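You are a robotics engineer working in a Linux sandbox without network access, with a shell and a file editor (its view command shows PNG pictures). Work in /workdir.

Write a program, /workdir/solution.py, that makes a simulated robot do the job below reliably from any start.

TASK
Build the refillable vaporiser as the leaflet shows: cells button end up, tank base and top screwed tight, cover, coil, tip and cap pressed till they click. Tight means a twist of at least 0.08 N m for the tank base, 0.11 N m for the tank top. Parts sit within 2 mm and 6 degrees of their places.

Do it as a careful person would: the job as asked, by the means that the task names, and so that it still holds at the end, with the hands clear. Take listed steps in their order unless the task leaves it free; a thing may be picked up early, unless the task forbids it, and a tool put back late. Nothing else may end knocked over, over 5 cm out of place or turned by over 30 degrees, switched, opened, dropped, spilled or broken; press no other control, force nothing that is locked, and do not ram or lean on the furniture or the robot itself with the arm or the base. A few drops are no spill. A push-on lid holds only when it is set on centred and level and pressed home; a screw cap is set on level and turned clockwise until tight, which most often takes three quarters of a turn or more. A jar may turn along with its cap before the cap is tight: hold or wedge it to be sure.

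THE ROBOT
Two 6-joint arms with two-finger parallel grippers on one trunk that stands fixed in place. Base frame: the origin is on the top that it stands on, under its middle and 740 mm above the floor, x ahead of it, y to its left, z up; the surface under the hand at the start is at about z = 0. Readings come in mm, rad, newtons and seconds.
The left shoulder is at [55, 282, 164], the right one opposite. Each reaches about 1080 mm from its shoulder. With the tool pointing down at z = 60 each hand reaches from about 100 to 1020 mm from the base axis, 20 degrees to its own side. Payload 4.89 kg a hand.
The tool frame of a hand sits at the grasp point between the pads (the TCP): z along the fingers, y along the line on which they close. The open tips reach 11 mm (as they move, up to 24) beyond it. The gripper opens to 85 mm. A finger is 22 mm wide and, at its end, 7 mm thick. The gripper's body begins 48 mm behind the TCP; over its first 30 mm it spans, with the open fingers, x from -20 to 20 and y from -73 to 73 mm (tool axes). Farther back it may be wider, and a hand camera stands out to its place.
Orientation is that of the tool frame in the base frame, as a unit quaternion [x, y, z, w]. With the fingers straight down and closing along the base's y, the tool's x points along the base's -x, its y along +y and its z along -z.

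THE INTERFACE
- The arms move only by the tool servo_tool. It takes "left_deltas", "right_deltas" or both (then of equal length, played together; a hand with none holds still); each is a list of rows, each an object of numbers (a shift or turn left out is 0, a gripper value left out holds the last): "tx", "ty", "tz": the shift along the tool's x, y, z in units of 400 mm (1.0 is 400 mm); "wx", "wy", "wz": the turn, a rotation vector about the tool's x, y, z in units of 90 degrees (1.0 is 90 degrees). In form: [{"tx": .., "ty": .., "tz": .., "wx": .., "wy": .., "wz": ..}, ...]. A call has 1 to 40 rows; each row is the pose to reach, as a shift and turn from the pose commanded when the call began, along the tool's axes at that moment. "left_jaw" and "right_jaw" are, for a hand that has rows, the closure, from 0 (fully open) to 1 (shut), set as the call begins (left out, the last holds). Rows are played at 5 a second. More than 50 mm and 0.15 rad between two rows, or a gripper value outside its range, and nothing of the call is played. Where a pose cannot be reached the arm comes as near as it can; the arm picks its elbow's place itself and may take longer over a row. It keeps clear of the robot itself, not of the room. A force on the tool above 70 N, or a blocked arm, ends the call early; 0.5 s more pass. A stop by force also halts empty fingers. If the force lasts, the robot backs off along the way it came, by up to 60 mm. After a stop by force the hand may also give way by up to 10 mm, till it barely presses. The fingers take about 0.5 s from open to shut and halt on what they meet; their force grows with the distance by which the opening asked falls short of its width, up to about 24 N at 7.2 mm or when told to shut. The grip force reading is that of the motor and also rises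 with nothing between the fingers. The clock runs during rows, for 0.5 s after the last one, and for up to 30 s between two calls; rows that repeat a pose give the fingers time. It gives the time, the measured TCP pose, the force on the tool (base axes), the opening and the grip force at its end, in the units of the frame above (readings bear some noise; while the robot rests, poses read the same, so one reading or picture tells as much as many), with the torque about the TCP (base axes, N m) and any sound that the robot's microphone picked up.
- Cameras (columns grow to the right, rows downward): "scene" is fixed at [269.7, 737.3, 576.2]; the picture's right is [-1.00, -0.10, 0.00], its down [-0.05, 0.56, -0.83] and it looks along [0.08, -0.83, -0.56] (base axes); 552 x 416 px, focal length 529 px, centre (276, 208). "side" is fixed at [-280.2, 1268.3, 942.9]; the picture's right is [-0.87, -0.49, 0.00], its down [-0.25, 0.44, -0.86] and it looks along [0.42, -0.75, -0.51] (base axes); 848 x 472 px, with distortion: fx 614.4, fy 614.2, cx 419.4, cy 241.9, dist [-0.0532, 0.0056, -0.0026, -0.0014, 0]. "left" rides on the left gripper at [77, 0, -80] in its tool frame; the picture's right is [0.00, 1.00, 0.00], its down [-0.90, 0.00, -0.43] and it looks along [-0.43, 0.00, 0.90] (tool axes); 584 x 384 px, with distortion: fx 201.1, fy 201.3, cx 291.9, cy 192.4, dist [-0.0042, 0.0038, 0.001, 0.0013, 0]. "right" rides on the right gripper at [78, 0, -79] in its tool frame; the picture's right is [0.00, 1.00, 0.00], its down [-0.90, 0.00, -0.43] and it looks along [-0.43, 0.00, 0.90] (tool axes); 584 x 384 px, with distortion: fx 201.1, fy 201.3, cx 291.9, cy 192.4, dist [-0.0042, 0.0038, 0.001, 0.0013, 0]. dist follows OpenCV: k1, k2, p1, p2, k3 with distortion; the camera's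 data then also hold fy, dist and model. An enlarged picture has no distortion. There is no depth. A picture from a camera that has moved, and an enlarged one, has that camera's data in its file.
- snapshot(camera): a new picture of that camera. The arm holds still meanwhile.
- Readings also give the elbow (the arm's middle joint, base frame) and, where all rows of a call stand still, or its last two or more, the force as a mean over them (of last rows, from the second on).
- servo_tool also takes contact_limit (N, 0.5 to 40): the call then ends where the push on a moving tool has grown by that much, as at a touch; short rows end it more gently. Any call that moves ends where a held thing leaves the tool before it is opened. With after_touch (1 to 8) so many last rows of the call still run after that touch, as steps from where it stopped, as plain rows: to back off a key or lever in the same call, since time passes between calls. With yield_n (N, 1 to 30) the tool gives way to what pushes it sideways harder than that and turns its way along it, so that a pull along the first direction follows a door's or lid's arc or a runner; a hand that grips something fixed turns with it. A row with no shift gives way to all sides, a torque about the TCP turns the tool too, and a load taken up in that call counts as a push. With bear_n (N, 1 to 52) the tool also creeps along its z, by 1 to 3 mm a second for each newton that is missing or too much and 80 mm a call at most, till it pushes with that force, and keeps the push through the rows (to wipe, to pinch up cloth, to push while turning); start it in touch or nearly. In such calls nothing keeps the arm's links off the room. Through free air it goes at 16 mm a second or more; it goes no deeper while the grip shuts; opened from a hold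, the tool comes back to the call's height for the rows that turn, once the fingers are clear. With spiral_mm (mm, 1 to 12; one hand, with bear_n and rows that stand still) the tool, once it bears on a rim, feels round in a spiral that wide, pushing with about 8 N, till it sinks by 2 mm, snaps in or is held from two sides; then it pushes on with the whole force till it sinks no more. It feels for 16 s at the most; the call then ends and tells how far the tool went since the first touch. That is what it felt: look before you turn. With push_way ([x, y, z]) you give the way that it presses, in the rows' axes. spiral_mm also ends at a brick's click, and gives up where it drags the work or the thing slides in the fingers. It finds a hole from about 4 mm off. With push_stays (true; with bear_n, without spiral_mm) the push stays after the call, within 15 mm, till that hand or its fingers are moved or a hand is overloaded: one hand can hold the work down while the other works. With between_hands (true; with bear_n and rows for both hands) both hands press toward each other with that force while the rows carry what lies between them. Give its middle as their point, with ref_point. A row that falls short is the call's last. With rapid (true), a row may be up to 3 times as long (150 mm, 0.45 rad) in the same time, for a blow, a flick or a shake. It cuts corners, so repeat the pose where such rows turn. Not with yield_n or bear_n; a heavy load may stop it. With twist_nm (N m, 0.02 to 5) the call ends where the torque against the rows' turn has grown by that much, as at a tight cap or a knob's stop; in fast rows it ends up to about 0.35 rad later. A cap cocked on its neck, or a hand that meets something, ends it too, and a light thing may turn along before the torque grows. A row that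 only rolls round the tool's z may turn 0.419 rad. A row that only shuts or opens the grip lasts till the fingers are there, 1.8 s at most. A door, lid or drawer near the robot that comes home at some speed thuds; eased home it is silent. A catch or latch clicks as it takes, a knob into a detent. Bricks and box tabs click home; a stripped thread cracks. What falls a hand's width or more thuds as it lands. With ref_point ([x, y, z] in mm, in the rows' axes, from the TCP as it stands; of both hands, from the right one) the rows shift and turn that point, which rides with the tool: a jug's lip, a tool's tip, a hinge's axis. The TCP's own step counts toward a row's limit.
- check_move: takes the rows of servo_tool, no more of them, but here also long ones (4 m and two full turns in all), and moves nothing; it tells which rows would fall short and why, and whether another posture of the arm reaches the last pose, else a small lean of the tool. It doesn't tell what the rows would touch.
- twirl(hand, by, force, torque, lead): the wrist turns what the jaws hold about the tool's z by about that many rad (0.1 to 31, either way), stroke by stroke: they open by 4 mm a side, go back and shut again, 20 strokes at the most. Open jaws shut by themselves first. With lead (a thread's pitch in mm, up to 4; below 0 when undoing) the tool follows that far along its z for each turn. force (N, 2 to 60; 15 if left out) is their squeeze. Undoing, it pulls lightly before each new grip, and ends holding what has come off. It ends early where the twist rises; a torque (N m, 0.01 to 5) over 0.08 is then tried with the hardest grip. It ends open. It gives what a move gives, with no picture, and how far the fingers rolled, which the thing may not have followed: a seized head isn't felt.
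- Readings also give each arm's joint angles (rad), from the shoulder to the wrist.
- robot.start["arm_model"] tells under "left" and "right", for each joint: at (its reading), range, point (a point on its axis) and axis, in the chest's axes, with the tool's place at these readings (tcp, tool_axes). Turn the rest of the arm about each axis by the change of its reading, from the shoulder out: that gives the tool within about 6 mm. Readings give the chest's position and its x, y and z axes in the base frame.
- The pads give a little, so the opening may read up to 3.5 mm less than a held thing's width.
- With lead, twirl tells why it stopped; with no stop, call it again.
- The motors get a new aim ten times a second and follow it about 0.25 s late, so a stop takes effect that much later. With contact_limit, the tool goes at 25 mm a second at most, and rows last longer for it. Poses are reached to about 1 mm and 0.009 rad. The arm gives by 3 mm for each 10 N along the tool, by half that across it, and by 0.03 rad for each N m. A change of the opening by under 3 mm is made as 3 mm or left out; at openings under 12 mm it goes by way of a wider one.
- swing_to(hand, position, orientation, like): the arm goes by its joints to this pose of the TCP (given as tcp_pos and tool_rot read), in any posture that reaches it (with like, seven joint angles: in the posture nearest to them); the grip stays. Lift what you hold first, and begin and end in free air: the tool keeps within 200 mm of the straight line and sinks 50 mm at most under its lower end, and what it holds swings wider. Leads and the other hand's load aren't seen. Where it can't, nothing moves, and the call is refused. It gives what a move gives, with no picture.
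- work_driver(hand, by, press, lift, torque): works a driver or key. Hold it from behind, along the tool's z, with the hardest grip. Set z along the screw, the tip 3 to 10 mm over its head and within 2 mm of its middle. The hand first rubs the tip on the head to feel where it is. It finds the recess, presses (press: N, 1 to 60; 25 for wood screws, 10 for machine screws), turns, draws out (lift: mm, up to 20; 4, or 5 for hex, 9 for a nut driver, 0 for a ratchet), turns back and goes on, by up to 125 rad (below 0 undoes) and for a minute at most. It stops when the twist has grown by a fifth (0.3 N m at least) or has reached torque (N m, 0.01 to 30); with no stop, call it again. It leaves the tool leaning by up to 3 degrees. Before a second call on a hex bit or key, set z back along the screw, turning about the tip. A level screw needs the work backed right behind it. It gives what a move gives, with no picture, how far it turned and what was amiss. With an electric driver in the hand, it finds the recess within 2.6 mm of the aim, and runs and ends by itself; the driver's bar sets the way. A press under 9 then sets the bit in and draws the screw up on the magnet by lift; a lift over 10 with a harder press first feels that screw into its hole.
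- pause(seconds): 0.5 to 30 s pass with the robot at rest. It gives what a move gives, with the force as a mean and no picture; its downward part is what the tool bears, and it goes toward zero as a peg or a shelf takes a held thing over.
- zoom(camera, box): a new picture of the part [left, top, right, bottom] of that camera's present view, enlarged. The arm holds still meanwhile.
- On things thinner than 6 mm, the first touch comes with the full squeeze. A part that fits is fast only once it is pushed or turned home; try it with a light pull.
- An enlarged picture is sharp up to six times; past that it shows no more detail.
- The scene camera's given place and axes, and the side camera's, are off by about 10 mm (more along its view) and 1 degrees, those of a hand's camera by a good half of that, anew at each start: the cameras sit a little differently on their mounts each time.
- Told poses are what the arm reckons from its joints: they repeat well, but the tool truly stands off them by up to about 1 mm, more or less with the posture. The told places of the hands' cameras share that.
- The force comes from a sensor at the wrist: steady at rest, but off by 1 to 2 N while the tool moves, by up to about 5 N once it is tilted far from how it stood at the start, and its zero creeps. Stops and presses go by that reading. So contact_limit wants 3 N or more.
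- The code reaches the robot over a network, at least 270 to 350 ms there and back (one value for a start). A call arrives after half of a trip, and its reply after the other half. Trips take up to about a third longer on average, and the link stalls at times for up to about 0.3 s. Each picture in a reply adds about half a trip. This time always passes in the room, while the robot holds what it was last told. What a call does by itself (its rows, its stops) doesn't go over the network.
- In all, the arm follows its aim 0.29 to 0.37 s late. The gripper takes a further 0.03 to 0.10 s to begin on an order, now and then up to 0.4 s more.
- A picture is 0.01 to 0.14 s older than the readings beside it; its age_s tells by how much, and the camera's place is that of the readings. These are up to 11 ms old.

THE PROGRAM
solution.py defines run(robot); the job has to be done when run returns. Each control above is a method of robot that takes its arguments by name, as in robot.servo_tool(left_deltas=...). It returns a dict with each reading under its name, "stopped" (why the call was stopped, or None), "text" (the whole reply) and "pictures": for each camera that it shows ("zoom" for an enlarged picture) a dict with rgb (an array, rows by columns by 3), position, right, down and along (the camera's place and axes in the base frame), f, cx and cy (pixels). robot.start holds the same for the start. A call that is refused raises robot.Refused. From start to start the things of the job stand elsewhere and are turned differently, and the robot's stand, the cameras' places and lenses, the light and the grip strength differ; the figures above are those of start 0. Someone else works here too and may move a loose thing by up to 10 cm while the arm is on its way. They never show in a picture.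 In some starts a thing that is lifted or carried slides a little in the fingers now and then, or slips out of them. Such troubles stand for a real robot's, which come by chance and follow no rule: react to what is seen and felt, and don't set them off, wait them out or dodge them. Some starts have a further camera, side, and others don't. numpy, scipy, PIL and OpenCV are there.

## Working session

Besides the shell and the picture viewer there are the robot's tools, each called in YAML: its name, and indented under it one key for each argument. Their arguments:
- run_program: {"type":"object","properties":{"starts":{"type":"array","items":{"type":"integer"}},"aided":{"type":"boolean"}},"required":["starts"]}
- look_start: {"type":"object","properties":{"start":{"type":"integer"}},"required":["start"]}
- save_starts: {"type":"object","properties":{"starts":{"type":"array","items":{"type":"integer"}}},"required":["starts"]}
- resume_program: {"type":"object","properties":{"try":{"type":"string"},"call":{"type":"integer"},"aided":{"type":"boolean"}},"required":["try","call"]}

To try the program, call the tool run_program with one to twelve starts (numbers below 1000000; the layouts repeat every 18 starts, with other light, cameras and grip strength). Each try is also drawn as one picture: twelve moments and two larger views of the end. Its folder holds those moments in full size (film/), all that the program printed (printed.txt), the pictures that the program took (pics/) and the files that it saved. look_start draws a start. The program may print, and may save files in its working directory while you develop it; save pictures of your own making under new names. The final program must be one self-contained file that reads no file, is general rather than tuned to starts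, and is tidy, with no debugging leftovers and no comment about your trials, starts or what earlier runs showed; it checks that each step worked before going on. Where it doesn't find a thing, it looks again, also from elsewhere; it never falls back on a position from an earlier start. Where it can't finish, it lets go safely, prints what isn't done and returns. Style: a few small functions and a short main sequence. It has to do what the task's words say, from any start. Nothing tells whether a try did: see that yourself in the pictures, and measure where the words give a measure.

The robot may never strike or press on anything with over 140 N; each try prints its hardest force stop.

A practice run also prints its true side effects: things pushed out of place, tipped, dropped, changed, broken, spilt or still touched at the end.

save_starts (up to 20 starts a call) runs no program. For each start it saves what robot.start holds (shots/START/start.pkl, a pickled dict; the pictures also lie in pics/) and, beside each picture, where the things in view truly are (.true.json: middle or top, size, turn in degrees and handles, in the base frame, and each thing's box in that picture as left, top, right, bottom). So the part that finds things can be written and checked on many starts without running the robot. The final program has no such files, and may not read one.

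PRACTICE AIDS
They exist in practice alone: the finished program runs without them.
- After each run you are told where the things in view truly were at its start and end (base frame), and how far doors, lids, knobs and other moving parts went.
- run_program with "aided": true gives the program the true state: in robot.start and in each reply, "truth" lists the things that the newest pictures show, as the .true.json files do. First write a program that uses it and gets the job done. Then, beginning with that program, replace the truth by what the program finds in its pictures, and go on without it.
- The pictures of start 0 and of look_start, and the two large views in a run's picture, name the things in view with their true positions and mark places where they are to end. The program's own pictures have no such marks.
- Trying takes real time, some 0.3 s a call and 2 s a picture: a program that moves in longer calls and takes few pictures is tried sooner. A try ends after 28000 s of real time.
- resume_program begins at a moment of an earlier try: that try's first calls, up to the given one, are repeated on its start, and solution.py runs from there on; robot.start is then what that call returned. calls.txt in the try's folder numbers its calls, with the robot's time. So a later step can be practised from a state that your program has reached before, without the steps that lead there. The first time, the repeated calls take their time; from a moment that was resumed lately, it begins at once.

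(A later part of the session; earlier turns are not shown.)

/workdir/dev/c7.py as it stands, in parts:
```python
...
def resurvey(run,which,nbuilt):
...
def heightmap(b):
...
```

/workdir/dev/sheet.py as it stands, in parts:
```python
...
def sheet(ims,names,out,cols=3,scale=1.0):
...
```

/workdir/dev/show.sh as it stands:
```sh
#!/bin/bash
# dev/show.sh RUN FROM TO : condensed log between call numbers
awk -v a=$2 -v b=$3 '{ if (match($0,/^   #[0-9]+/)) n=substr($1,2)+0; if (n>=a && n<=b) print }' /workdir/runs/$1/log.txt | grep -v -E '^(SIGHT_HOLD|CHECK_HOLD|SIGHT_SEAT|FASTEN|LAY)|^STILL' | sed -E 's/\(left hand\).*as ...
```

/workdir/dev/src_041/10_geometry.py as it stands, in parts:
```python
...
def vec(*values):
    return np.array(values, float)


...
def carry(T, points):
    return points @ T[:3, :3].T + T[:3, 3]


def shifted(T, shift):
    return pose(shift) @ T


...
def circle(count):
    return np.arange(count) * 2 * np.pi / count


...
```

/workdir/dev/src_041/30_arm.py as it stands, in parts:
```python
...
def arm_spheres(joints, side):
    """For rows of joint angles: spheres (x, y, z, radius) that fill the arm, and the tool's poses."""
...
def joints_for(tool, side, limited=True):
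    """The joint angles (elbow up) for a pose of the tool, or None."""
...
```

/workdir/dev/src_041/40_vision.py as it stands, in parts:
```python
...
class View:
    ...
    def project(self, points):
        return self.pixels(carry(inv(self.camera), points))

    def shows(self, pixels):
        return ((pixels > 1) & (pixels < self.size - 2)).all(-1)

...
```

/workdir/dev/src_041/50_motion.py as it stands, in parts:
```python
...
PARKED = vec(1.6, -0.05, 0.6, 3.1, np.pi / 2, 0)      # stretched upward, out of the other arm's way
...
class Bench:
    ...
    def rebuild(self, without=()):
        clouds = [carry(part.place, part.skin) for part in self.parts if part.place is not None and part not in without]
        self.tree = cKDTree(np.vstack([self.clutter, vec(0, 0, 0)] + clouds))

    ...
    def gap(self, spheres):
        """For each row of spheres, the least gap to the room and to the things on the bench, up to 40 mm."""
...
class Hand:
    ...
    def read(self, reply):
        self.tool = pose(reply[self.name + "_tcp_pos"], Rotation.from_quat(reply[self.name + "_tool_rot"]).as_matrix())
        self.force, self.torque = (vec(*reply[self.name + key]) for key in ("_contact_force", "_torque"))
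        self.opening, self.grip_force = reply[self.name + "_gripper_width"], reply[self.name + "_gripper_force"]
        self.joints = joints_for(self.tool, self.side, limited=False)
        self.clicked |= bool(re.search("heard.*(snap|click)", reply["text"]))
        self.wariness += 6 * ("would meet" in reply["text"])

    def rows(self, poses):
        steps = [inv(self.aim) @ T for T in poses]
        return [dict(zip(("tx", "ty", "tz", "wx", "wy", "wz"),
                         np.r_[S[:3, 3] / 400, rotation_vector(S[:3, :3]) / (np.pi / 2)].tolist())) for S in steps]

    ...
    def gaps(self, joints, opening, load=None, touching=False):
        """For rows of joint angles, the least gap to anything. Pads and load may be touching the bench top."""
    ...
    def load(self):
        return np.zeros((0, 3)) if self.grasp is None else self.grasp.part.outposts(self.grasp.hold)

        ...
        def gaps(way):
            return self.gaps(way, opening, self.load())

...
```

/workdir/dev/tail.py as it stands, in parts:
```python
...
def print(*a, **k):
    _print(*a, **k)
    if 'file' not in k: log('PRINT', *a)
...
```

```bash
cd /workdir; dev/show.sh 043_start53 540 562 | grep -v "jaw=85\|identify" | sed 's/hardest press of base.*stops so far: 1//' | head -50;  dev/show.sh 043_start53 800 886 | grep -v "jaw=85\|identify\|fit k" | sed 's/hardest press of base.*stops so far: 1//' | head -100
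```

```text
 #540 t1083 l2 p 227.7 75.1 173.8 F -0.5 -0.7 0.6 w 0.0 34.5 
 #541 t1086 l11 contact=4 p 227.5 75.3 159.4 F -0.3 -0.7 1.8 w 0.0 33.6  | stopped in row 10 changed by 
 #542 t1088 l8 bear=9 p 227.8 75.1 159.3 F -1.2 0.5 8.9 w 0.0 33.8 
 #543 t1089 l2 p 227.7 75.1 159.4 F -0.6 -0.7 1.4 w 0.0 34.2 
 #544 t1091 l2 p 227.8 75.1 175.2 F -0.5 -0.9 0.2 w 0.0 34.1 
 #545 t1092 l3 p 227.5 75.2 200.6 F -0.6 -1 0.3 w 0.0 34.1 
INSPECT body
 #546 t1096 l12 jaw=45 p 208.4 29.4 278.3 F -0.1 -0.5 0.4 w 44.8 0.0 
 #548 t1099 l6 jaw=45 p 234.8 128.8 252 F -0.7 -1.4 0.7 w 44.8 0.1 
 measure k[133, 134] body 0:0.66 0:0.56 0:0.31 0:0.19 0:0.21 0:0.14 0:0.17 0:0.16 [239.1 101.1 0. ] yaw -113.3 (vs truth@549 [0.1 0.1 0. ] tilt 0 yaw -114.0)
 #550 t1115 l6 jaw=45 p 192.1 11.2 277.7 F -0.6 -0.5 0.5 w 44.8 0.0 
 search sight_seat body 0.69 off [ 0. -0.3 0. ] n 551
 fit k[135] sight_seat body borne 0.63 moved [0.28 0.06 0. ] 0.4deg -> [239.4 100.9 0. ] yaw -114.0 (vs truth@551 [ 0.4 -0.1 0. ] tilt 0 yaw -114.0)
 fit k[136] sight_seat body borne 0.70 moved [0.06 0.13 0. ] 0.0deg -> [239.4 101. 0. ] yaw -114.0 (vs truth@551 [0.4 0. 0. ] tilt 0 yaw -114.0)
 grasp building=False pitch -55>35 w 15.0 at [101.9 47.8 22.5] yaw -37
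INSPECT drip tip
 #552 t1121 l13 jaw=45 p 145.7 6 150.6 F -0.1 -0.6 0.7 w 44.8 0.0 
 #554 t1124 l6 jaw=45 p 67.9 75 124.8 F -0.3 -1.2 0.6 w 44.8 0.1 
 measure k[137, 138] drip tip 90:0.79 90:0.80 90:0.25 90:0.28 90:0.25 90:0.33 90:0.23 90:0.22 [82.2 63. 7.5] yaw -37.8 z[0.79, -0.613, 0.0] (vs truth@555 [-0.1 -0.7 -0.5]
 #556 check_move every row is in reach
 grasp building=False pitch -70>20 w 15.0 at [104. 46.1 18.9] yaw -38
TAKE
 #557 t1132 l19 jaw=27 p 133.8 23.3 46.9 F 2.1 0.1 0 Tz 0.18 w 26.9 0.1 
 fit k[139] still_there drip tip borne 0.84 moved [-0.31 0.37 0.47] 0.0deg -> [81.9 63.4 8. ] yaw 166.1 z[0.79, -0.613, -0.0] (vs truth@558 [-0.4 -0.3 -0. ] tilt 90 yaw 1
 #559 t1135 l9 contact=5 p 106.2 44.7 21.6 F 2.1 -0.6 -0.7 Tz 0.12 w 26.9 0.0  | stopped in row 9 change
 fit k[140] still_there drip tip borne 0.33 moved [-0.55 0.02 0.45] 0.0deg -> [81.6 63.1 7.9] yaw -152.0 z[0.79, -0.613, -0.0] (vs truth@560 [-0.7 -0.7 -0.1] tilt 90 yaw 
 search still_there drip tip 0.60 off [-1.3 0.7 1.4] n 560
PRINT Setback: the fingers met something on their way to the drip tip
RECOVER body
 #561 t1138 l4 p 106.9 44.6 61.5 F 2 -0.4 -1.3 Tz 0.1 w 26.9 0.1 
FIND_PARTS
 #801 t1600 l13 jaw=45 p 202.2 36 278 F -0.9 -0.8 0.7 w 45.1 0.1 
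 #803 t1603 l6 jaw=45 p 244.7 129.1 251.6 F -1.4 -1 0.9 w 45.1 0.1 
 measure k[173, 174] body 0:0.64 0:0.52 0:0.25 0:0.16 0:0.16 0:0.14 0:0.15 [239.2 101.2 0. ] yaw -113.7 (vs truth@804 [0.2 0.2 0. ] tilt 0 yaw -114.0)
 #805 t1616 l6 jaw=45 p 192.3 11.3 277.8 F -0.8 -0.1 0.7 w 45.1 0.1 
 search sight_seat body 0.71 off [0.3 0. 0. ] n 806
 grasp building=False pitch -55>35 w 15.0 at [101.7 47.5 22.5] yaw -39
INSPECT drip tip
 #807 t1622 l13 jaw=45 p 145.2 3.8 150.8 F -0.9 -0.7 0.8 w 45.1 0.0 
 #809 t1625 l6 jaw=45 p 68.4 75.9 124.4 F -0.8 -0.6 0.9 w 45.1 0.1 
 measure k[177, 178] drip tip 90:0.81 90:0.82 90:0.22 90:0.26 90:0.27 90:0.21 90:0.36 0:0.16 [82.1 63. 7.5] yaw -37.7 z[0.792, -0.611, 0.0] (vs truth@810 [-0.2 -0.7 -0.5]
 #811 check_move every row is in reach
 grasp building=False pitch -55>35 w 15.0 at [102.3 47.4 22.5] yaw -38
TAKE
 #812 t1633 l19 jaw=27 p 128.5 27.4 50.2 F 1.3 0 0.8 Tz 0.08 w 27.3 0.0 
 #814 t1636 l9 contact=5 p 102.5 47 22.6 F 2.2 -0.8 2.6 Tz 0.08 w 27.3 0.0 
 search still_there drip tip 0.46 off [-0.7 0.5 0.5] n 815
 #817 t1639 l2 jaw=6 p 102.5 46.9 22.9 F 0.9 0.1 4.8 Tz 0.07 w 14.7 38.2 
 #818 t1641 l6 p 128.6 27.6 50.6 F 0.9 0.5 0.3 Tz 0.09 w 14.7 37.9 
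PUT_DOWN
 #819 t1648 l26 p 190.5 -69.2 55.8 F -0.1 0 1.6 Tz 0.05 w 14.7 38.0 
 slide 1.0
 #821 t1651 l7 contact=4 p 190.6 -69.3 32.9 F 0.3 -0.4 1.4 w 14.7 38.4 
 #822 t1654 l14 contact=3 p 190.7 -69.2 26.4 F 0.5 -0.2 1.6 w 14.7 38.2  | stopped in row 9 changed by a
 #823 t1656 l2 jaw=27 p 190.7 -69.2 26.3 F 0.4 -0.2 1.2 w 27.6 0.0 
 #824 t1658 l6 p 206.8 -53.7 61 F 0 -0.5 0.5 w 27.6 0.1 
 #825 t1661 l9 jaw=45 p 191.6 12.6 278.3 F -1.1 -0.7 0.1 w 45.5 0.2 
 search sight_seat body 0.66 off [ 0. -0.1 0. ] n 826
 grasp building=True pitch 0>0 w 15.0 at [179.9 -79.8 33.5] yaw -90
INSPECT drip tip
 #827 t1666 l8 jaw=45 p 173 -154.6 154 F -1.3 -0.2 0.5 w 45.5 0.0 
 #829 t1669 l5 jaw=45 p 173 -52.1 127.9 F -1.2 -1.3 0.9 w 45.5 0.0 
 measure k[187, 188] drip tip 0:0.85 180:0.26 90:0.22 90:0.23 90:0.20 90:0.20 90:0.21 90:0.24 [179.5 -79.9 0. ] yaw 0.0 (vs truth@830 [0.5 0.1 0. ] tilt 0 yaw 44.0)
 #831 check_move every row is in reach
 grasp building=True pitch -0>0 w 15.0 at [179.5 -79.9 33.5] yaw -105
TAKE
 #832 t1674 l5 jaw=27 p 179.6 -80.3 60.4 F -1.3 -0.5 1.2 w 27.6 0.1 
 #834 t1676 l6 contact=5 p 180 -79.8 33.3 F -0.8 -0.9 1.3 w 27.6 0.1 
 #837 t1679 l2 jaw=6 p 179.9 -79.8 33.4 F -1 -0.9 1.4 w 14.7 31.2 
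 #838 t1681 l4 p 179.5 -80.1 60.4 F -1.5 -0.9 1 w 14.7 31.0 
 #839 t1685 l13 p 228.4 78 182.3 F -1.4 -0.9 1.3 w 14.7 31.0 
 slide 0.2
SLIP_IN drip tip
 #842 t1688 l2 p 228.4 78 182.3 F -1.2 -0.9 1 w 14.7 30.9 
 #843 t1691 l11 contact=4 p 228.6 77.9 163.7 F -1.4 -1 2.5 w 14.7 30.8  | stopped in row 10 changed by a
 #844 t1692 l2 jaw=27 p 228.6 77.9 163.6 F -1.5 -0.9 1.3 w 26.9 0.0 
TAMP body drip tip
 #845 t1694 l3 p 229.1 77.8 186.6 F -1 -0.6 0.4 w 26.9 0.1 
 #846 t1695 l2 jaw=0 p 229.2 77.8 186.5 F -0.9 -0.5 0.1 w 0.0 37.9 
 #847 t1697 l2 p 229.2 77.9 186.5 F -0.9 -0.5 0.7 w 0.0 38.0 
 #848 t1699 l9 contact=4 p 229 77.8 176.5 F -1.2 -0.8 1.9 w 0.0 36.8  | stopped in row 8 changed by as m
 #849 t1702 l8 bear=12 p 229.4 77.5 176.2 F -1.3 -0.1 11.3 w 0.0 36.5 
 #850 t1704 l8 bear=20 p 229.8 77 176.2 F -1.8 1.1 19 w 0.0 37.1 
 #851 t1707 l8 bear=30 p 230.2 76.9 175.1 F -3.4 1.6 28.8 w 0.0 36.9 heard: snap | 
 #852 t1708 l2 p 229.6 77.6 175.4 F -0.9 -1.4 6.2 w 0.0 37.2 
 #853 t1710 l2 p 228.5 78.2 185.3 F -1.1 -1 0.7 w 0.0 37.9 
 #854 t1711 l3 p 227.7 78.3 209.3 F -1.1 -0.8 0.7 w 0.0 37.7 
 #855 t1713 l6 jaw=45 p 191.8 12.2 292.9 F -0.7 -0.9 0.7 w 45.1 0.1 
 search sight_seat body 0.65 off [ 0.3 -0.4 0. ] n 856
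 grasp building=True pitch -0>0 w 20.5 at [338.2 19.7 27.3] yaw -135
INSPECT dust cap
 #857 t1719 l8 jaw=45 p 280.4 -28.5 149.2 F -1.6 -0.7 1.1 w 45.1 0.1 
 #859 t1722 l6 jaw=45 p 352.6 44.6 122.8 F -1.4 -1 1 w 45.1 0.1 
 measure k[198, 199] dust cap 0:0.86 180:0.52 90:0.23 90:0.23 90:0.22 90:0.23 90:0.19 90:0.21 [338.5 19.8 0. ] yaw 0.0 (vs truth@860 [ 0.5 -0.2 0. ] tilt 0 yaw 99.0)
 #861 check_move every row is in reach
 grasp building=True pitch -0>0 w 20.5 at [338.5 19.8 27.3] yaw -150
TAKE
 #862 t1726 l6 jaw=32.5 p 338.1 19.8 51.2 F -1 -0.7 1.3 w 32.5 0.0 
 #864 t1729 l6 contact=5 p 338.1 19.9 27 F -1.3 -0.8 1.1 w 32.5 0.0 
 #867 t1732 l2 jaw=18 p 337.8 19.9 26.4 F -1 -0.8 1.4 w 18.5 2.5  | stopped in row 2 the held thing left
 #868 t1733 l4 p 338.8 20.1 51.9 F -1.1 -0.8 0.5 w 18.5 2.3 
 #869 t1737 l13 p 229.2 77.5 192.5 F -1.3 -0.8 1.2 w 18.5 2.3 
 slide 0.8
SLIP_IN dust cap
 #872 t1740 l2 p 229.1 77.5 192.4 F -1.3 -0.9 1.4 w 18.5 2.8 
 #873 t1743 l13 contact=4 p 229 76.6 176 F -0.7 0.2 0.9 w 19.9 8.8  | stopped in row 9 changed by as muc
 #874 t1746 l8 bear=6 p 229.4 77 171.6 F -1.1 -0.3 1.6 w 19.9 8.9 
 #875 t1747 l2 p 229.2 76.8 172.6 F -1.3 -0.5 1.3 w 19.9 9.2 
 #876 t1748 l2 jaw=32.5 p 229.2 76.7 172.6 F -1.1 -0.8 1.2 w 32.9 0.0 
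TAMP body dust cap
 #877 t1750 l3 p 229 77 192.5 F -1.3 -1.1 0.6 w 32.9 0.0 
 #878 t1752 l2 jaw=0 p 229 77 192.5 F -1.3 -0.9 0.6 w 0.0 37.8 
 #879 t1753 l2 p 229 77 192.5 F -1.1 -0.8 0.6 w 0.0 37.3 
 #880 t1756 l11 contact=4 p 229.1 77.1 179.6 F -0.9 -1.1 2.1 w 0.0 36.8  | stopped in row 9 changed by a
 #881 t1758 l8 bear=12 p 229.5 76.4 179.4 F -2.3 0 12 w 0.0 37.1 
 #882 t1761 l8 bear=20 p 229.6 76.4 178 F -3.1 0 18.9 w 0.0 36.9 heard: snap | 
 #883 t1762 l2 p 229.1 76.9 178.5 F -1.3 -1.2 2.1 w 0.0 36.8 
 #884 t1763 l2 p 229.1 77.9 192 F -1 -1 1.1 w 0.0 38.1 
 #885 t1765 l3 p 229.2 78.8 217.2 F -1.3 -0.8 0.8 w 0.0 37.7 
RECOVER body
 #886 t1767 l4 p 229.1 78.6 257.2 F -1.1 -1 0.8 w 0.0 37.5 
PRINT The vaporiser is built.
END.388069718
```

```bash
cd /workdir; cat > dev/q2.py <<'EOF'
exec(open('/workdir/dev/c7.py').read())
run='043_start53'
b,L,V,views=resurvey(run,0,0); M=pickle.load(open(f'/workdir/runs/{run}/meta.pkl','rb'))
m=[x for x in M if x.get('n')==289][0]; T=m['tool']; print(T)
T=shifted(T,(34-T[2,3])*Z)
for dz in (22,0,-4,-8):
    S=shifted(T,dz*Z); j=joints_for(S,1); arm,_=arm_spheres(j,1); b.rebuild(); L.other.joints=PARKED
    print(dz,j,L.gaps(j[None],12,touching=True))
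print(np.c_[arm[0],[b.gap(s[None,None])[0] for s in arm[0]]])
print(b.back_wall,b.front_edge,[(y,e) for y,e in zip(b.rows[::10],b.board_edge[::10]) if e<1500])
cv2.imwrite('/tmp/a.png',heightmap(b))
EOF
python dev/q2.py; ls runs/043_start53/film; grep -n "#291 " runs/043_start53/log.txt | cut -c1-400
```

```text
22169 22158
[[ -0.    -1.     0.   439.7 ]
 [ -0.57   0.    -0.82 261.  ]
 [  0.82  -0.    -0.57  56.2 ]
 [  0.     0.     0.     1.  ]]
22 [-0.46  0.16  2.43  2.03  0.75  0.85] [30.31]
0 [-0.46  0.24  2.45  2.11  0.75  0.85] [27.37]
-4 [-0.46  0.25  2.45  2.13  0.75  0.85] [23.37]
-8 [-0.46  0.26  2.45  2.14  0.75  0.85] [19.37]
[[ 60.   420.   164.    66.    40.  ]
 [ 91.27 357.37 164.    66.    40.  ]
 [122.53 294.74 164.    66.    40.  ]
 [ 60.   420.    74.    64.    40.  ]
 [133.93 302.67 215.32  56.    40.  ]
 [146.23 308.81 266.63  56.    40.  ]
 [158.53 314.95 317.95  56.    40.  ]
 [170.82 321.08 369.27  56.    40.  ]
 [183.12 327.22 420.58  56.    40.  ]
 [195.41 333.36 471.9   56.    40.  ]
 [207.71 339.5  523.22  56.    40.  ]
 [163.73 458.37 574.53  61.    40.  ]
 [192.76 400.21 574.53  61.    40.  ]
 [221.79 342.06 574.53  61.    40.  ]
 [177.72 470.94 534.93  45.    40.  ]
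 [193.95 479.04 495.33  45.    40.  ]
 [210.17 487.14 455.73  45.    40.  ]
 [226.4  495.24 416.13  45.    40.  ]
 [242.62 503.34 376.53  45.    40.  ]
 [258.85 511.44 336.93  45.    40.  ]
 [275.08 519.54 297.33  45.    40.  ]
 [291.3  527.64 257.73  45.    40.  ]
 [300.83 549.17 218.13  47.    40.  ]
 [323.16 504.43 218.13  47.    40.  ]
 [345.49 459.69 218.13  47.    40.  ]
 [365.59 419.43 218.13  47.    40.  ]
 [401.9  440.91 191.13  47.    40.  ]
 [349.19 414.6  228.93  47.    40.  ]
 [439.55 472.03 172.69  46.    40.  ]
 [439.58 430.97 144.15  46.    39.26]
 [439.61 389.91 115.61  46.    40.  ]]
684.0 -88.0 [(np.float32(-760.0), np.float32(301.0)), (np.float32(-720.0), np.float32(301.0)), (np.float32(-680.0), np.float32(301.0)), (np.float32(-640.0), np.float32(301.0)), (np.float32(-600.0), np.float32(301.0)), (np.float32(-560.0), np.float32(301.0)), (np.float32(-440.0), np.float32(697.0)), (np.float32(-400.0), np.float32(697.0)), (np.float32(-360.0), np.float32(697.0)), (np.float32(-200.0), np.float32(461.0)), (np.float32(-160.0), np.float32(461.0)), (np.float32(-120.0), np.float32(461.0)), (np.float32(-80.0), np.float32(461.0)), (np.float32(-40.0), np.float32(461.0)), (np.float32(0.0), np.float32(461.0)), (np.float32(40.0), np.float32(461.0)), (np.float32(80.0), np.float32(465.0)), (np.float32(120.0), np.float32(465.0)), (np.float32(160.0), np.float32(465.0)), (np.float32(200.0), np.float32(465.0)), (np.float32(280.0), np.float32(697.0)), (np.float32(320.0), np.float32(697.0)), (np.float32(360.0), np.float32(697.0)), (np.float32(480.0), np.float32(461.0)), (np.float32(520.0), np.float32(461.0)), (np.float32(560.0), np.float32(461.0)), (np.float32(600.0), np.float32(461.0))]
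00_0s.png
01_39s.png
02_92s.png
03_181s.png
04_289s.png
05_399s.png
06_616s.png
07_857s.png
08_1056s.png
09_1238s.png
10_1525s.png
11_1767s.png
398:   #291 t591 l14 contact=3 p 438.4 254.6 37.5 F 0.2 -1.3 -1.5 Tz 0.03 w 11.9 34.2 the left forearm leant on something, up to 80 N | hardest press of base, trunk or arm so far: 77 N | stops so far: 1 | stopped in 
```

View /workdir/runs/043_start53/film.png

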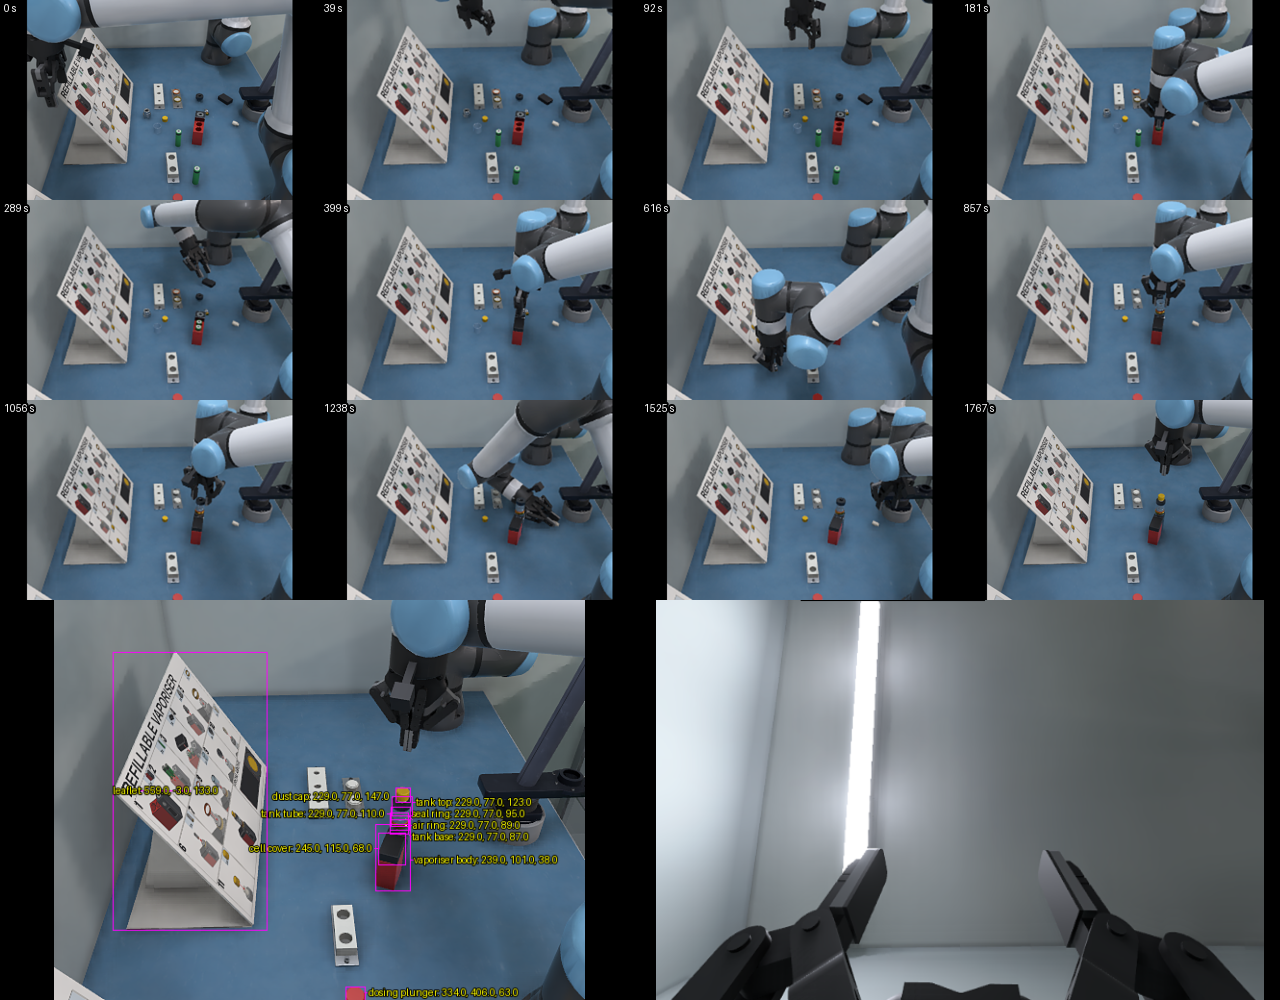

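```bash
cd /workdir; ls runs/043_start53/pics | head; ls shots/17/pics; python - <<'EOF'
import json,glob
seen={}
for f in glob.glob('/workdir/shots/17/pics/*.true.json'):
    d=json.load(open(f)); d=d if isinstance(d,list) else d.get('things',d)
    for t in d: seen[(t['name'],tuple(t.get('centre',t.get('top',[]))))]=t
for k,t in seen.items(): print(k,t.get('size'),t.get('yaw'))
EOF
```

```text
000_left.json
000_left.png
000_right.json
000_right.png
000_scene.json
000_scene.png
000_side.json
000_side.png
008_zoom.json
008_zoom.png
000_left.json
000_left.png
000_left.true.json
000_right.json
000_right.png
000_right.true.json
000_scene.json
000_scene.png
000_scene.true.json
000_side.json
000_side.png
000_side.true.json
('vaporiser body', (232.0, 103.0, 38.0)) [84.0, 32.0, 76.0] -104.0
('battery cell', (267.0, 285.0, 33.0)) [18.0, 18.0, 65.0] 126.0
('battery cell', (303.0, 141.0, 33.0)) [18.0, 18.0, 65.0] -132.0
('air ring', (284.0, -79.0, 17.0)) [31.0, 31.0, 7.0] -90.0
('seal ring', (284.0, -131.0, 16.0)) [29.0, 29.0, 4.0] -90.0
('tank tube', (367.0, 73.0, 13.0)) [28.0, 28.0, 26.0] 57.0
('cell cover', (95.0, -84.0, 8.0)) [51.0, 32.0, 16.0] -55.0
('tank base', (403.0, -4.0, 15.0)) [30.0, 30.0, 30.0] 18.0
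('heating coil', (181.0, -11.0, 6.0)) [12.0, 12.0, 27.0] -119.0
('tank top', (196.0, -90.0, 12.0)) [30.0, 30.0, 24.0] -118.0
('drip tip', (91.0, 57.0, 8.0)) [15.0, 15.0, 22.0] 142.0
('dust cap', (338.0, 20.0, 7.0)) [21.0, 21.0, 14.0] 99.0
('leaflet', (559.0, -3.0, 133.0)) [420.0, 193.0, 265.0] -91.0
('dosing plunger', (334.0, 406.0, 63.0)) [22.0, 22.0, 114.0] -90.0
('dosing plunger', (334.0, 450.0, 63.0)) [22.0, 22.0, 114.0] -90.0
```

View /tmp/a.png

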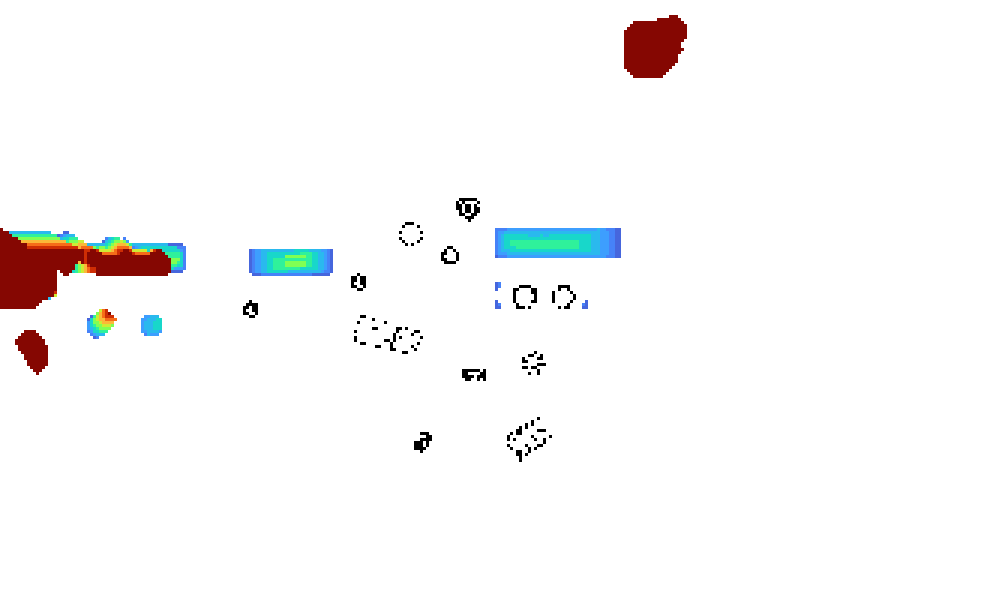

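View /workdir/runs/043_start53/pics/000_side.png

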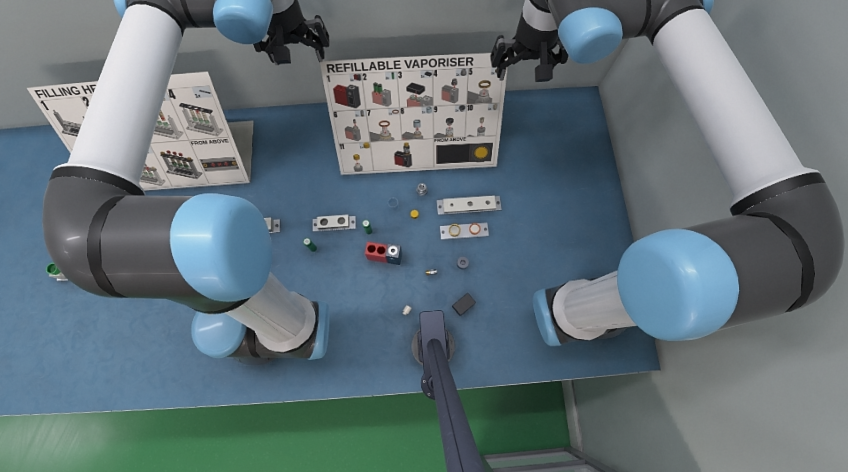

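```bash
cd /workdir; cat dev/sheet.py
```

```text
import sys,pickle,numpy as np,cv2
def sheet(ims,names,out,cols=3,scale=1.0):
    H=max(i.shape[0] for i in ims); W=max(i.shape[1] for i in ims)
    tiles=[]
    for im,n in zip(ims,names):
        t=np.zeros((H,W,3),np.uint8); t[:im.shape[0],:im.shape[1]]=im
        if scale!=1: t=cv2.resize(t,None,fx=scale,fy=scale,interpolation=cv2.INTER_AREA)
        cv2.putText(t,str(n),(5,16),0,0.55,(0,255,255),1); tiles.append(t)
    while len(tiles)%cols: tiles.append(np.zeros_like(tiles[0]))
    cv2.imwrite(out,np.vstack([np.hstack(tiles[i:i+cols]) for i in range(0,len(tiles),cols)]))
if __name__=='__main__':
    p=pickle.load(open(sys.argv[1],'rb')); a,b=int(sys.argv[2]),int(sys.argv[3])
    ks=list(p)[a:b]
    sheet([p[k]['rgb'][:,:,::-1] for k in ks],ks,sys.argv[4],int(sys.argv[5]) if len(sys.argv)>5 else 3,float(sys.argv[6]) if len(sys.argv)>6 else 1)
```

```bash
cd /workdir; python - <<'EOF'
exec(open('/workdir/dev/c7.py').read())
sys.path.insert(0,'/workdir/dev')
from sheet import sheet
b,L,V,views=resurvey('043_start53',0,0)
P=vec(300,540,100)
ims=[];names=[]
for v in views:
    px=v.project(P[None])[0]
    if v.shows(px[None])[0] and carry(inv(v.camera),P)[2]>0:
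        im=v.rgb[:,:,::-1].copy()
        for z in range(0,260,20):
            q=v.project(vec(300,540,z)[None])[0]; cv2.circle(im,tuple(q.astype(int).tolist()),2,(255,0,255),-1)
        ims.append(im); names.append(v.n)
print(names); sheet(ims[:6],names,'/tmp/a.png',2,1)
EOF
```

```text
22169 22158
[8]
```

View /tmp/a.png

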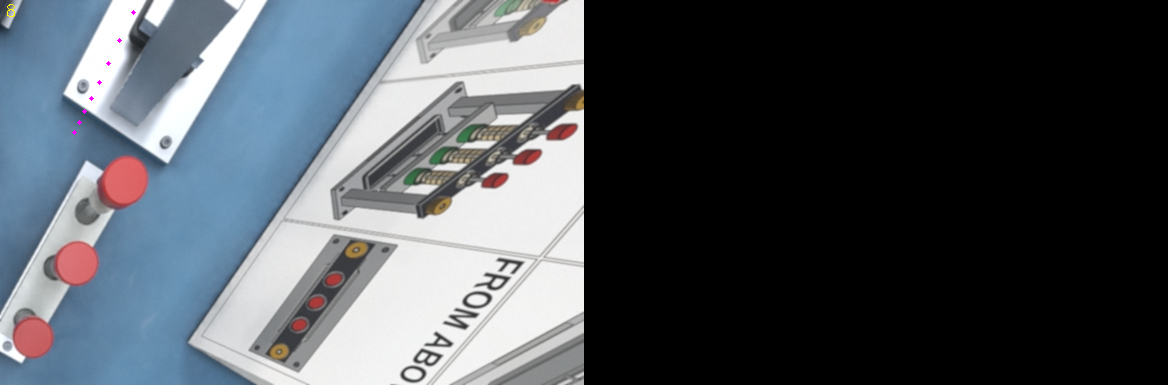

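```bash
cd /workdir; python - <<'EOF'
import json,glob,collections
seen=collections.defaultdict(list)
for f in glob.glob('/workdir/shots/*/pics/*.true.json'):
    d=json.load(open(f)); d=d if isinstance(d,list) else d.get('things',d)
    for t in d: seen[t['name']].append((t.get('centre',t.get('top')),t.get('size')))
for k,t in seen.items(): print(k,len(t),t[0],max(c[2]+(s or [0,0,0])[2]/2 for c,s in t))
EOF
python - <<'EOF'
import sys,glob,cv2
sys.path.insert(0,'/workdir/dev')
from sheet import sheet
ims=[cv2.imread(f'/workdir/shots/{k}/pics/000_side.png') for k in (0,2,4,6) if glob.glob(f'/workdir/shots/{k}/pics/000_side.png')]
ims+=[cv2.imread(f'/workdir/shots/{k}/pics/000_left.png') for k in (17,0)]
sheet(ims,range(9),'/tmp/a.png',2,1)
EOF
```

```text
vaporiser body 72 ([365.0, -15.0, 38.0], [84.0, 32.0, 76.0]) 76.0
battery cell 144 ([468.0, 135.0, 33.0], [18.0, 18.0, 65.0]) 65.5
air ring 72 ([334.0, -179.0, 17.0], [31.0, 31.0, 7.0]) 20.5
seal ring 72 ([334.0, -231.0, 16.0], [29.0, 29.0, 4.0]) 18.0
tank tube 72 ([323.0, -371.0, 13.0], [28.0, 28.0, 26.0]) 26.0
cell cover 72 ([289.0, 217.0, 8.0], [51.0, 32.0, 16.0]) 16.0
tank base 72 ([304.0, 138.0, 15.0], [30.0, 30.0, 30.0]) 30.0
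heating coil 72 ([166.0, -203.0, 6.0], [12.0, 12.0, 27.0]) 19.5
tank top 72 ([479.0, 81.0, 12.0], [30.0, 30.0, 24.0]) 24.0
drip tip 72 ([234.0, -217.0, 8.0], [15.0, 15.0, 22.0]) 19.0
dust cap 72 ([285.0, -34.0, 7.0], [21.0, 21.0, 14.0]) 14.0
leaflet 80 ([608.0, 565.0, 133.0], [420.0, 193.0, 265.0]) 265.5
dosing plunger 152 ([384.0, 394.0, 63.0], [22.0, 22.0, 114.0]) 120.0
```

View /tmp/a.png

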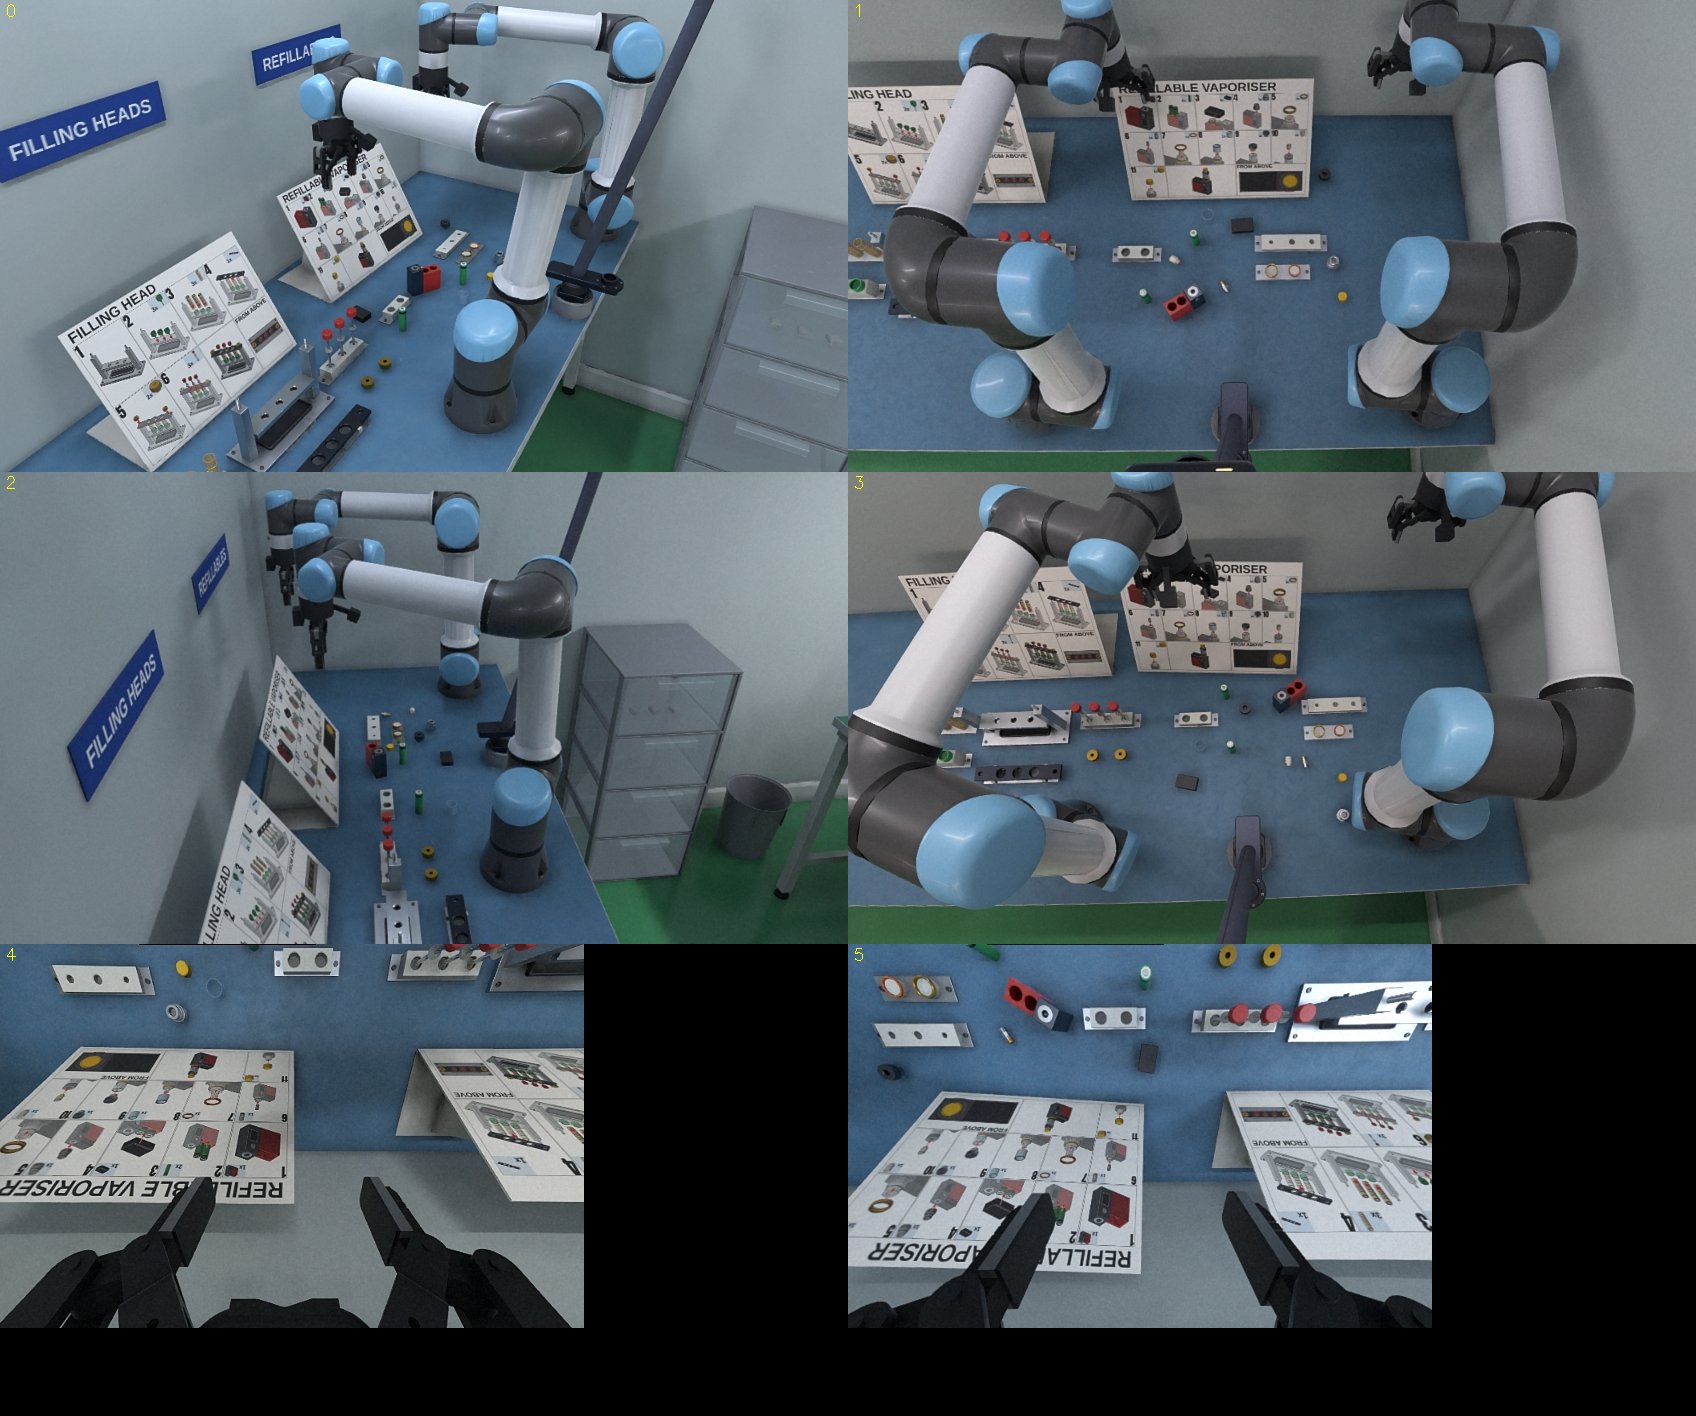

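```bash
cd /workdir; python - <<'EOF'
import json,numpy as np
def ray(f,px):
    d=json.load(open(f)); 
    v=np.array(d['along'])+np.array(d['right'])*(px[0]-d['cx'])/d['f']+np.array(d['down'])*(px[1]-d['cy'])/d['f']
    return np.array(d['position']),v/np.linalg.norm(v)
rs=[ray('shots/0/pics/000_side.json',(306,339)),ray('shots/0/pics/000_left.json',(562,52))]
A=sum(np.eye(3)-np.outer(v,v) for p,v in rs); b=sum((np.eye(3)-np.outer(v,v))@p for p,v in rs); x=np.linalg.solve(A,b); print(x,[np.linalg.norm(np.cross(x-p,v)) for p,v in rs])
EOF
cat dev/c3.py | head -40; ls dev
```

```text
[368.85561532 569.86928332 173.04218401] [np.float64(0.39476736538354296), np.float64(0.39476736538354373)]
exec(open('/workdir/dev/lib.py').read())
import time
for k in map(int,sys.argv[1:]):
    b,L,R,V,T=dataset(k); S=V['survey']; kit={p.name:p for p in make_kit()}; seal=kit['seal ring']
    t0=time.time(); b.tint=table_tint(S); chart_room(b,S); c=vec(*T['seal ring'][0]['centre'])
    spots=likely_spots(b,S,seal)
    P,n=calibrate(L,S+V['cal3'],seal,spots[0]); d=inv(NOMINAL_MOUNT)@L.mount
    print(k,[tuple((s-c)[:2].astype(int).tolist()) for s in spots[:3]],n,len(V['cal3']),P[:3,3]-c,(L.mount-NOMINAL_MOUNT)[:3,3],rotation_vector(d[:3,:3])/DEG,round(time.time()-t0,1))
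    np.save(f'/workdir/dev/mount{k}.npy',L.mount[None])
M006.pkl
build.sh
c1.py
c2.py
c3.py
c4.py
c5.py
c6.py
c7.py
c8.py
cal1.py
cal2.py
cal_005_start15_left_cam.pkl
cal_005_start15_left_tcp.pkl
cal_005_start15_right_cam.pkl
cal_005_start15_right_tcp.pkl
cal_005_start3_left_cam.pkl
cal_005_start3_left_tcp.pkl
cal_005_start3_right_cam.pkl
cal_005_start3_right_tcp.pkl
chk.py
col.py
crops.py
dbg.py
e1.py
e2.py
e3.py
ed.py
explib.py
h1.py
h2.py
kin.py
ks.py
lib.py
m1.py
mosaic.py
mount0.npy
mount1.npy
mount10.npy
mount11.npy
mount12.npy
mount13.npy
mount14.npy
mount15.npy
mount16.npy
mount17.npy
mount2.npy
mount3.npy
mount4.npy
mount5.npy
mount6.npy
mount7.npy
mount8.npy
mount9.npy
ortho.py
p1.py
p2.py
p3.py
p4.py
p5.py
pic.py
q1.py
q2.py
s1.py
s2.py
s3.py
s4.py
s5.py
s6.py
s7.py
s8.py
sb.sh
scene0.pkl
scene1.pkl
scene10.pkl
scene11.pkl
scene12.pkl
scene13.pkl
scene14.pkl
scene15.pkl
scene16.pkl
scene17.pkl
scene2.pkl
scene3.pkl
scene4.pkl
scene5.pkl
scene6.pkl
scene7.pkl
scene8.pkl
scene9.pkl
sheet.py
show.sh
src_041
src_ctx5
stations.py
t1.py
t2.py
t3.py
t4.py
t5.py
tail.py
tail_a.py
tail_b.py
tail_drop.py
tail_hook.py
tail_probe.py
tail_seal.py
tail_twist.py
tamps.py
tube.py
vis0.py
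w1.py
w2.py
x1.py
x2.py
x3.py
x4.py
```

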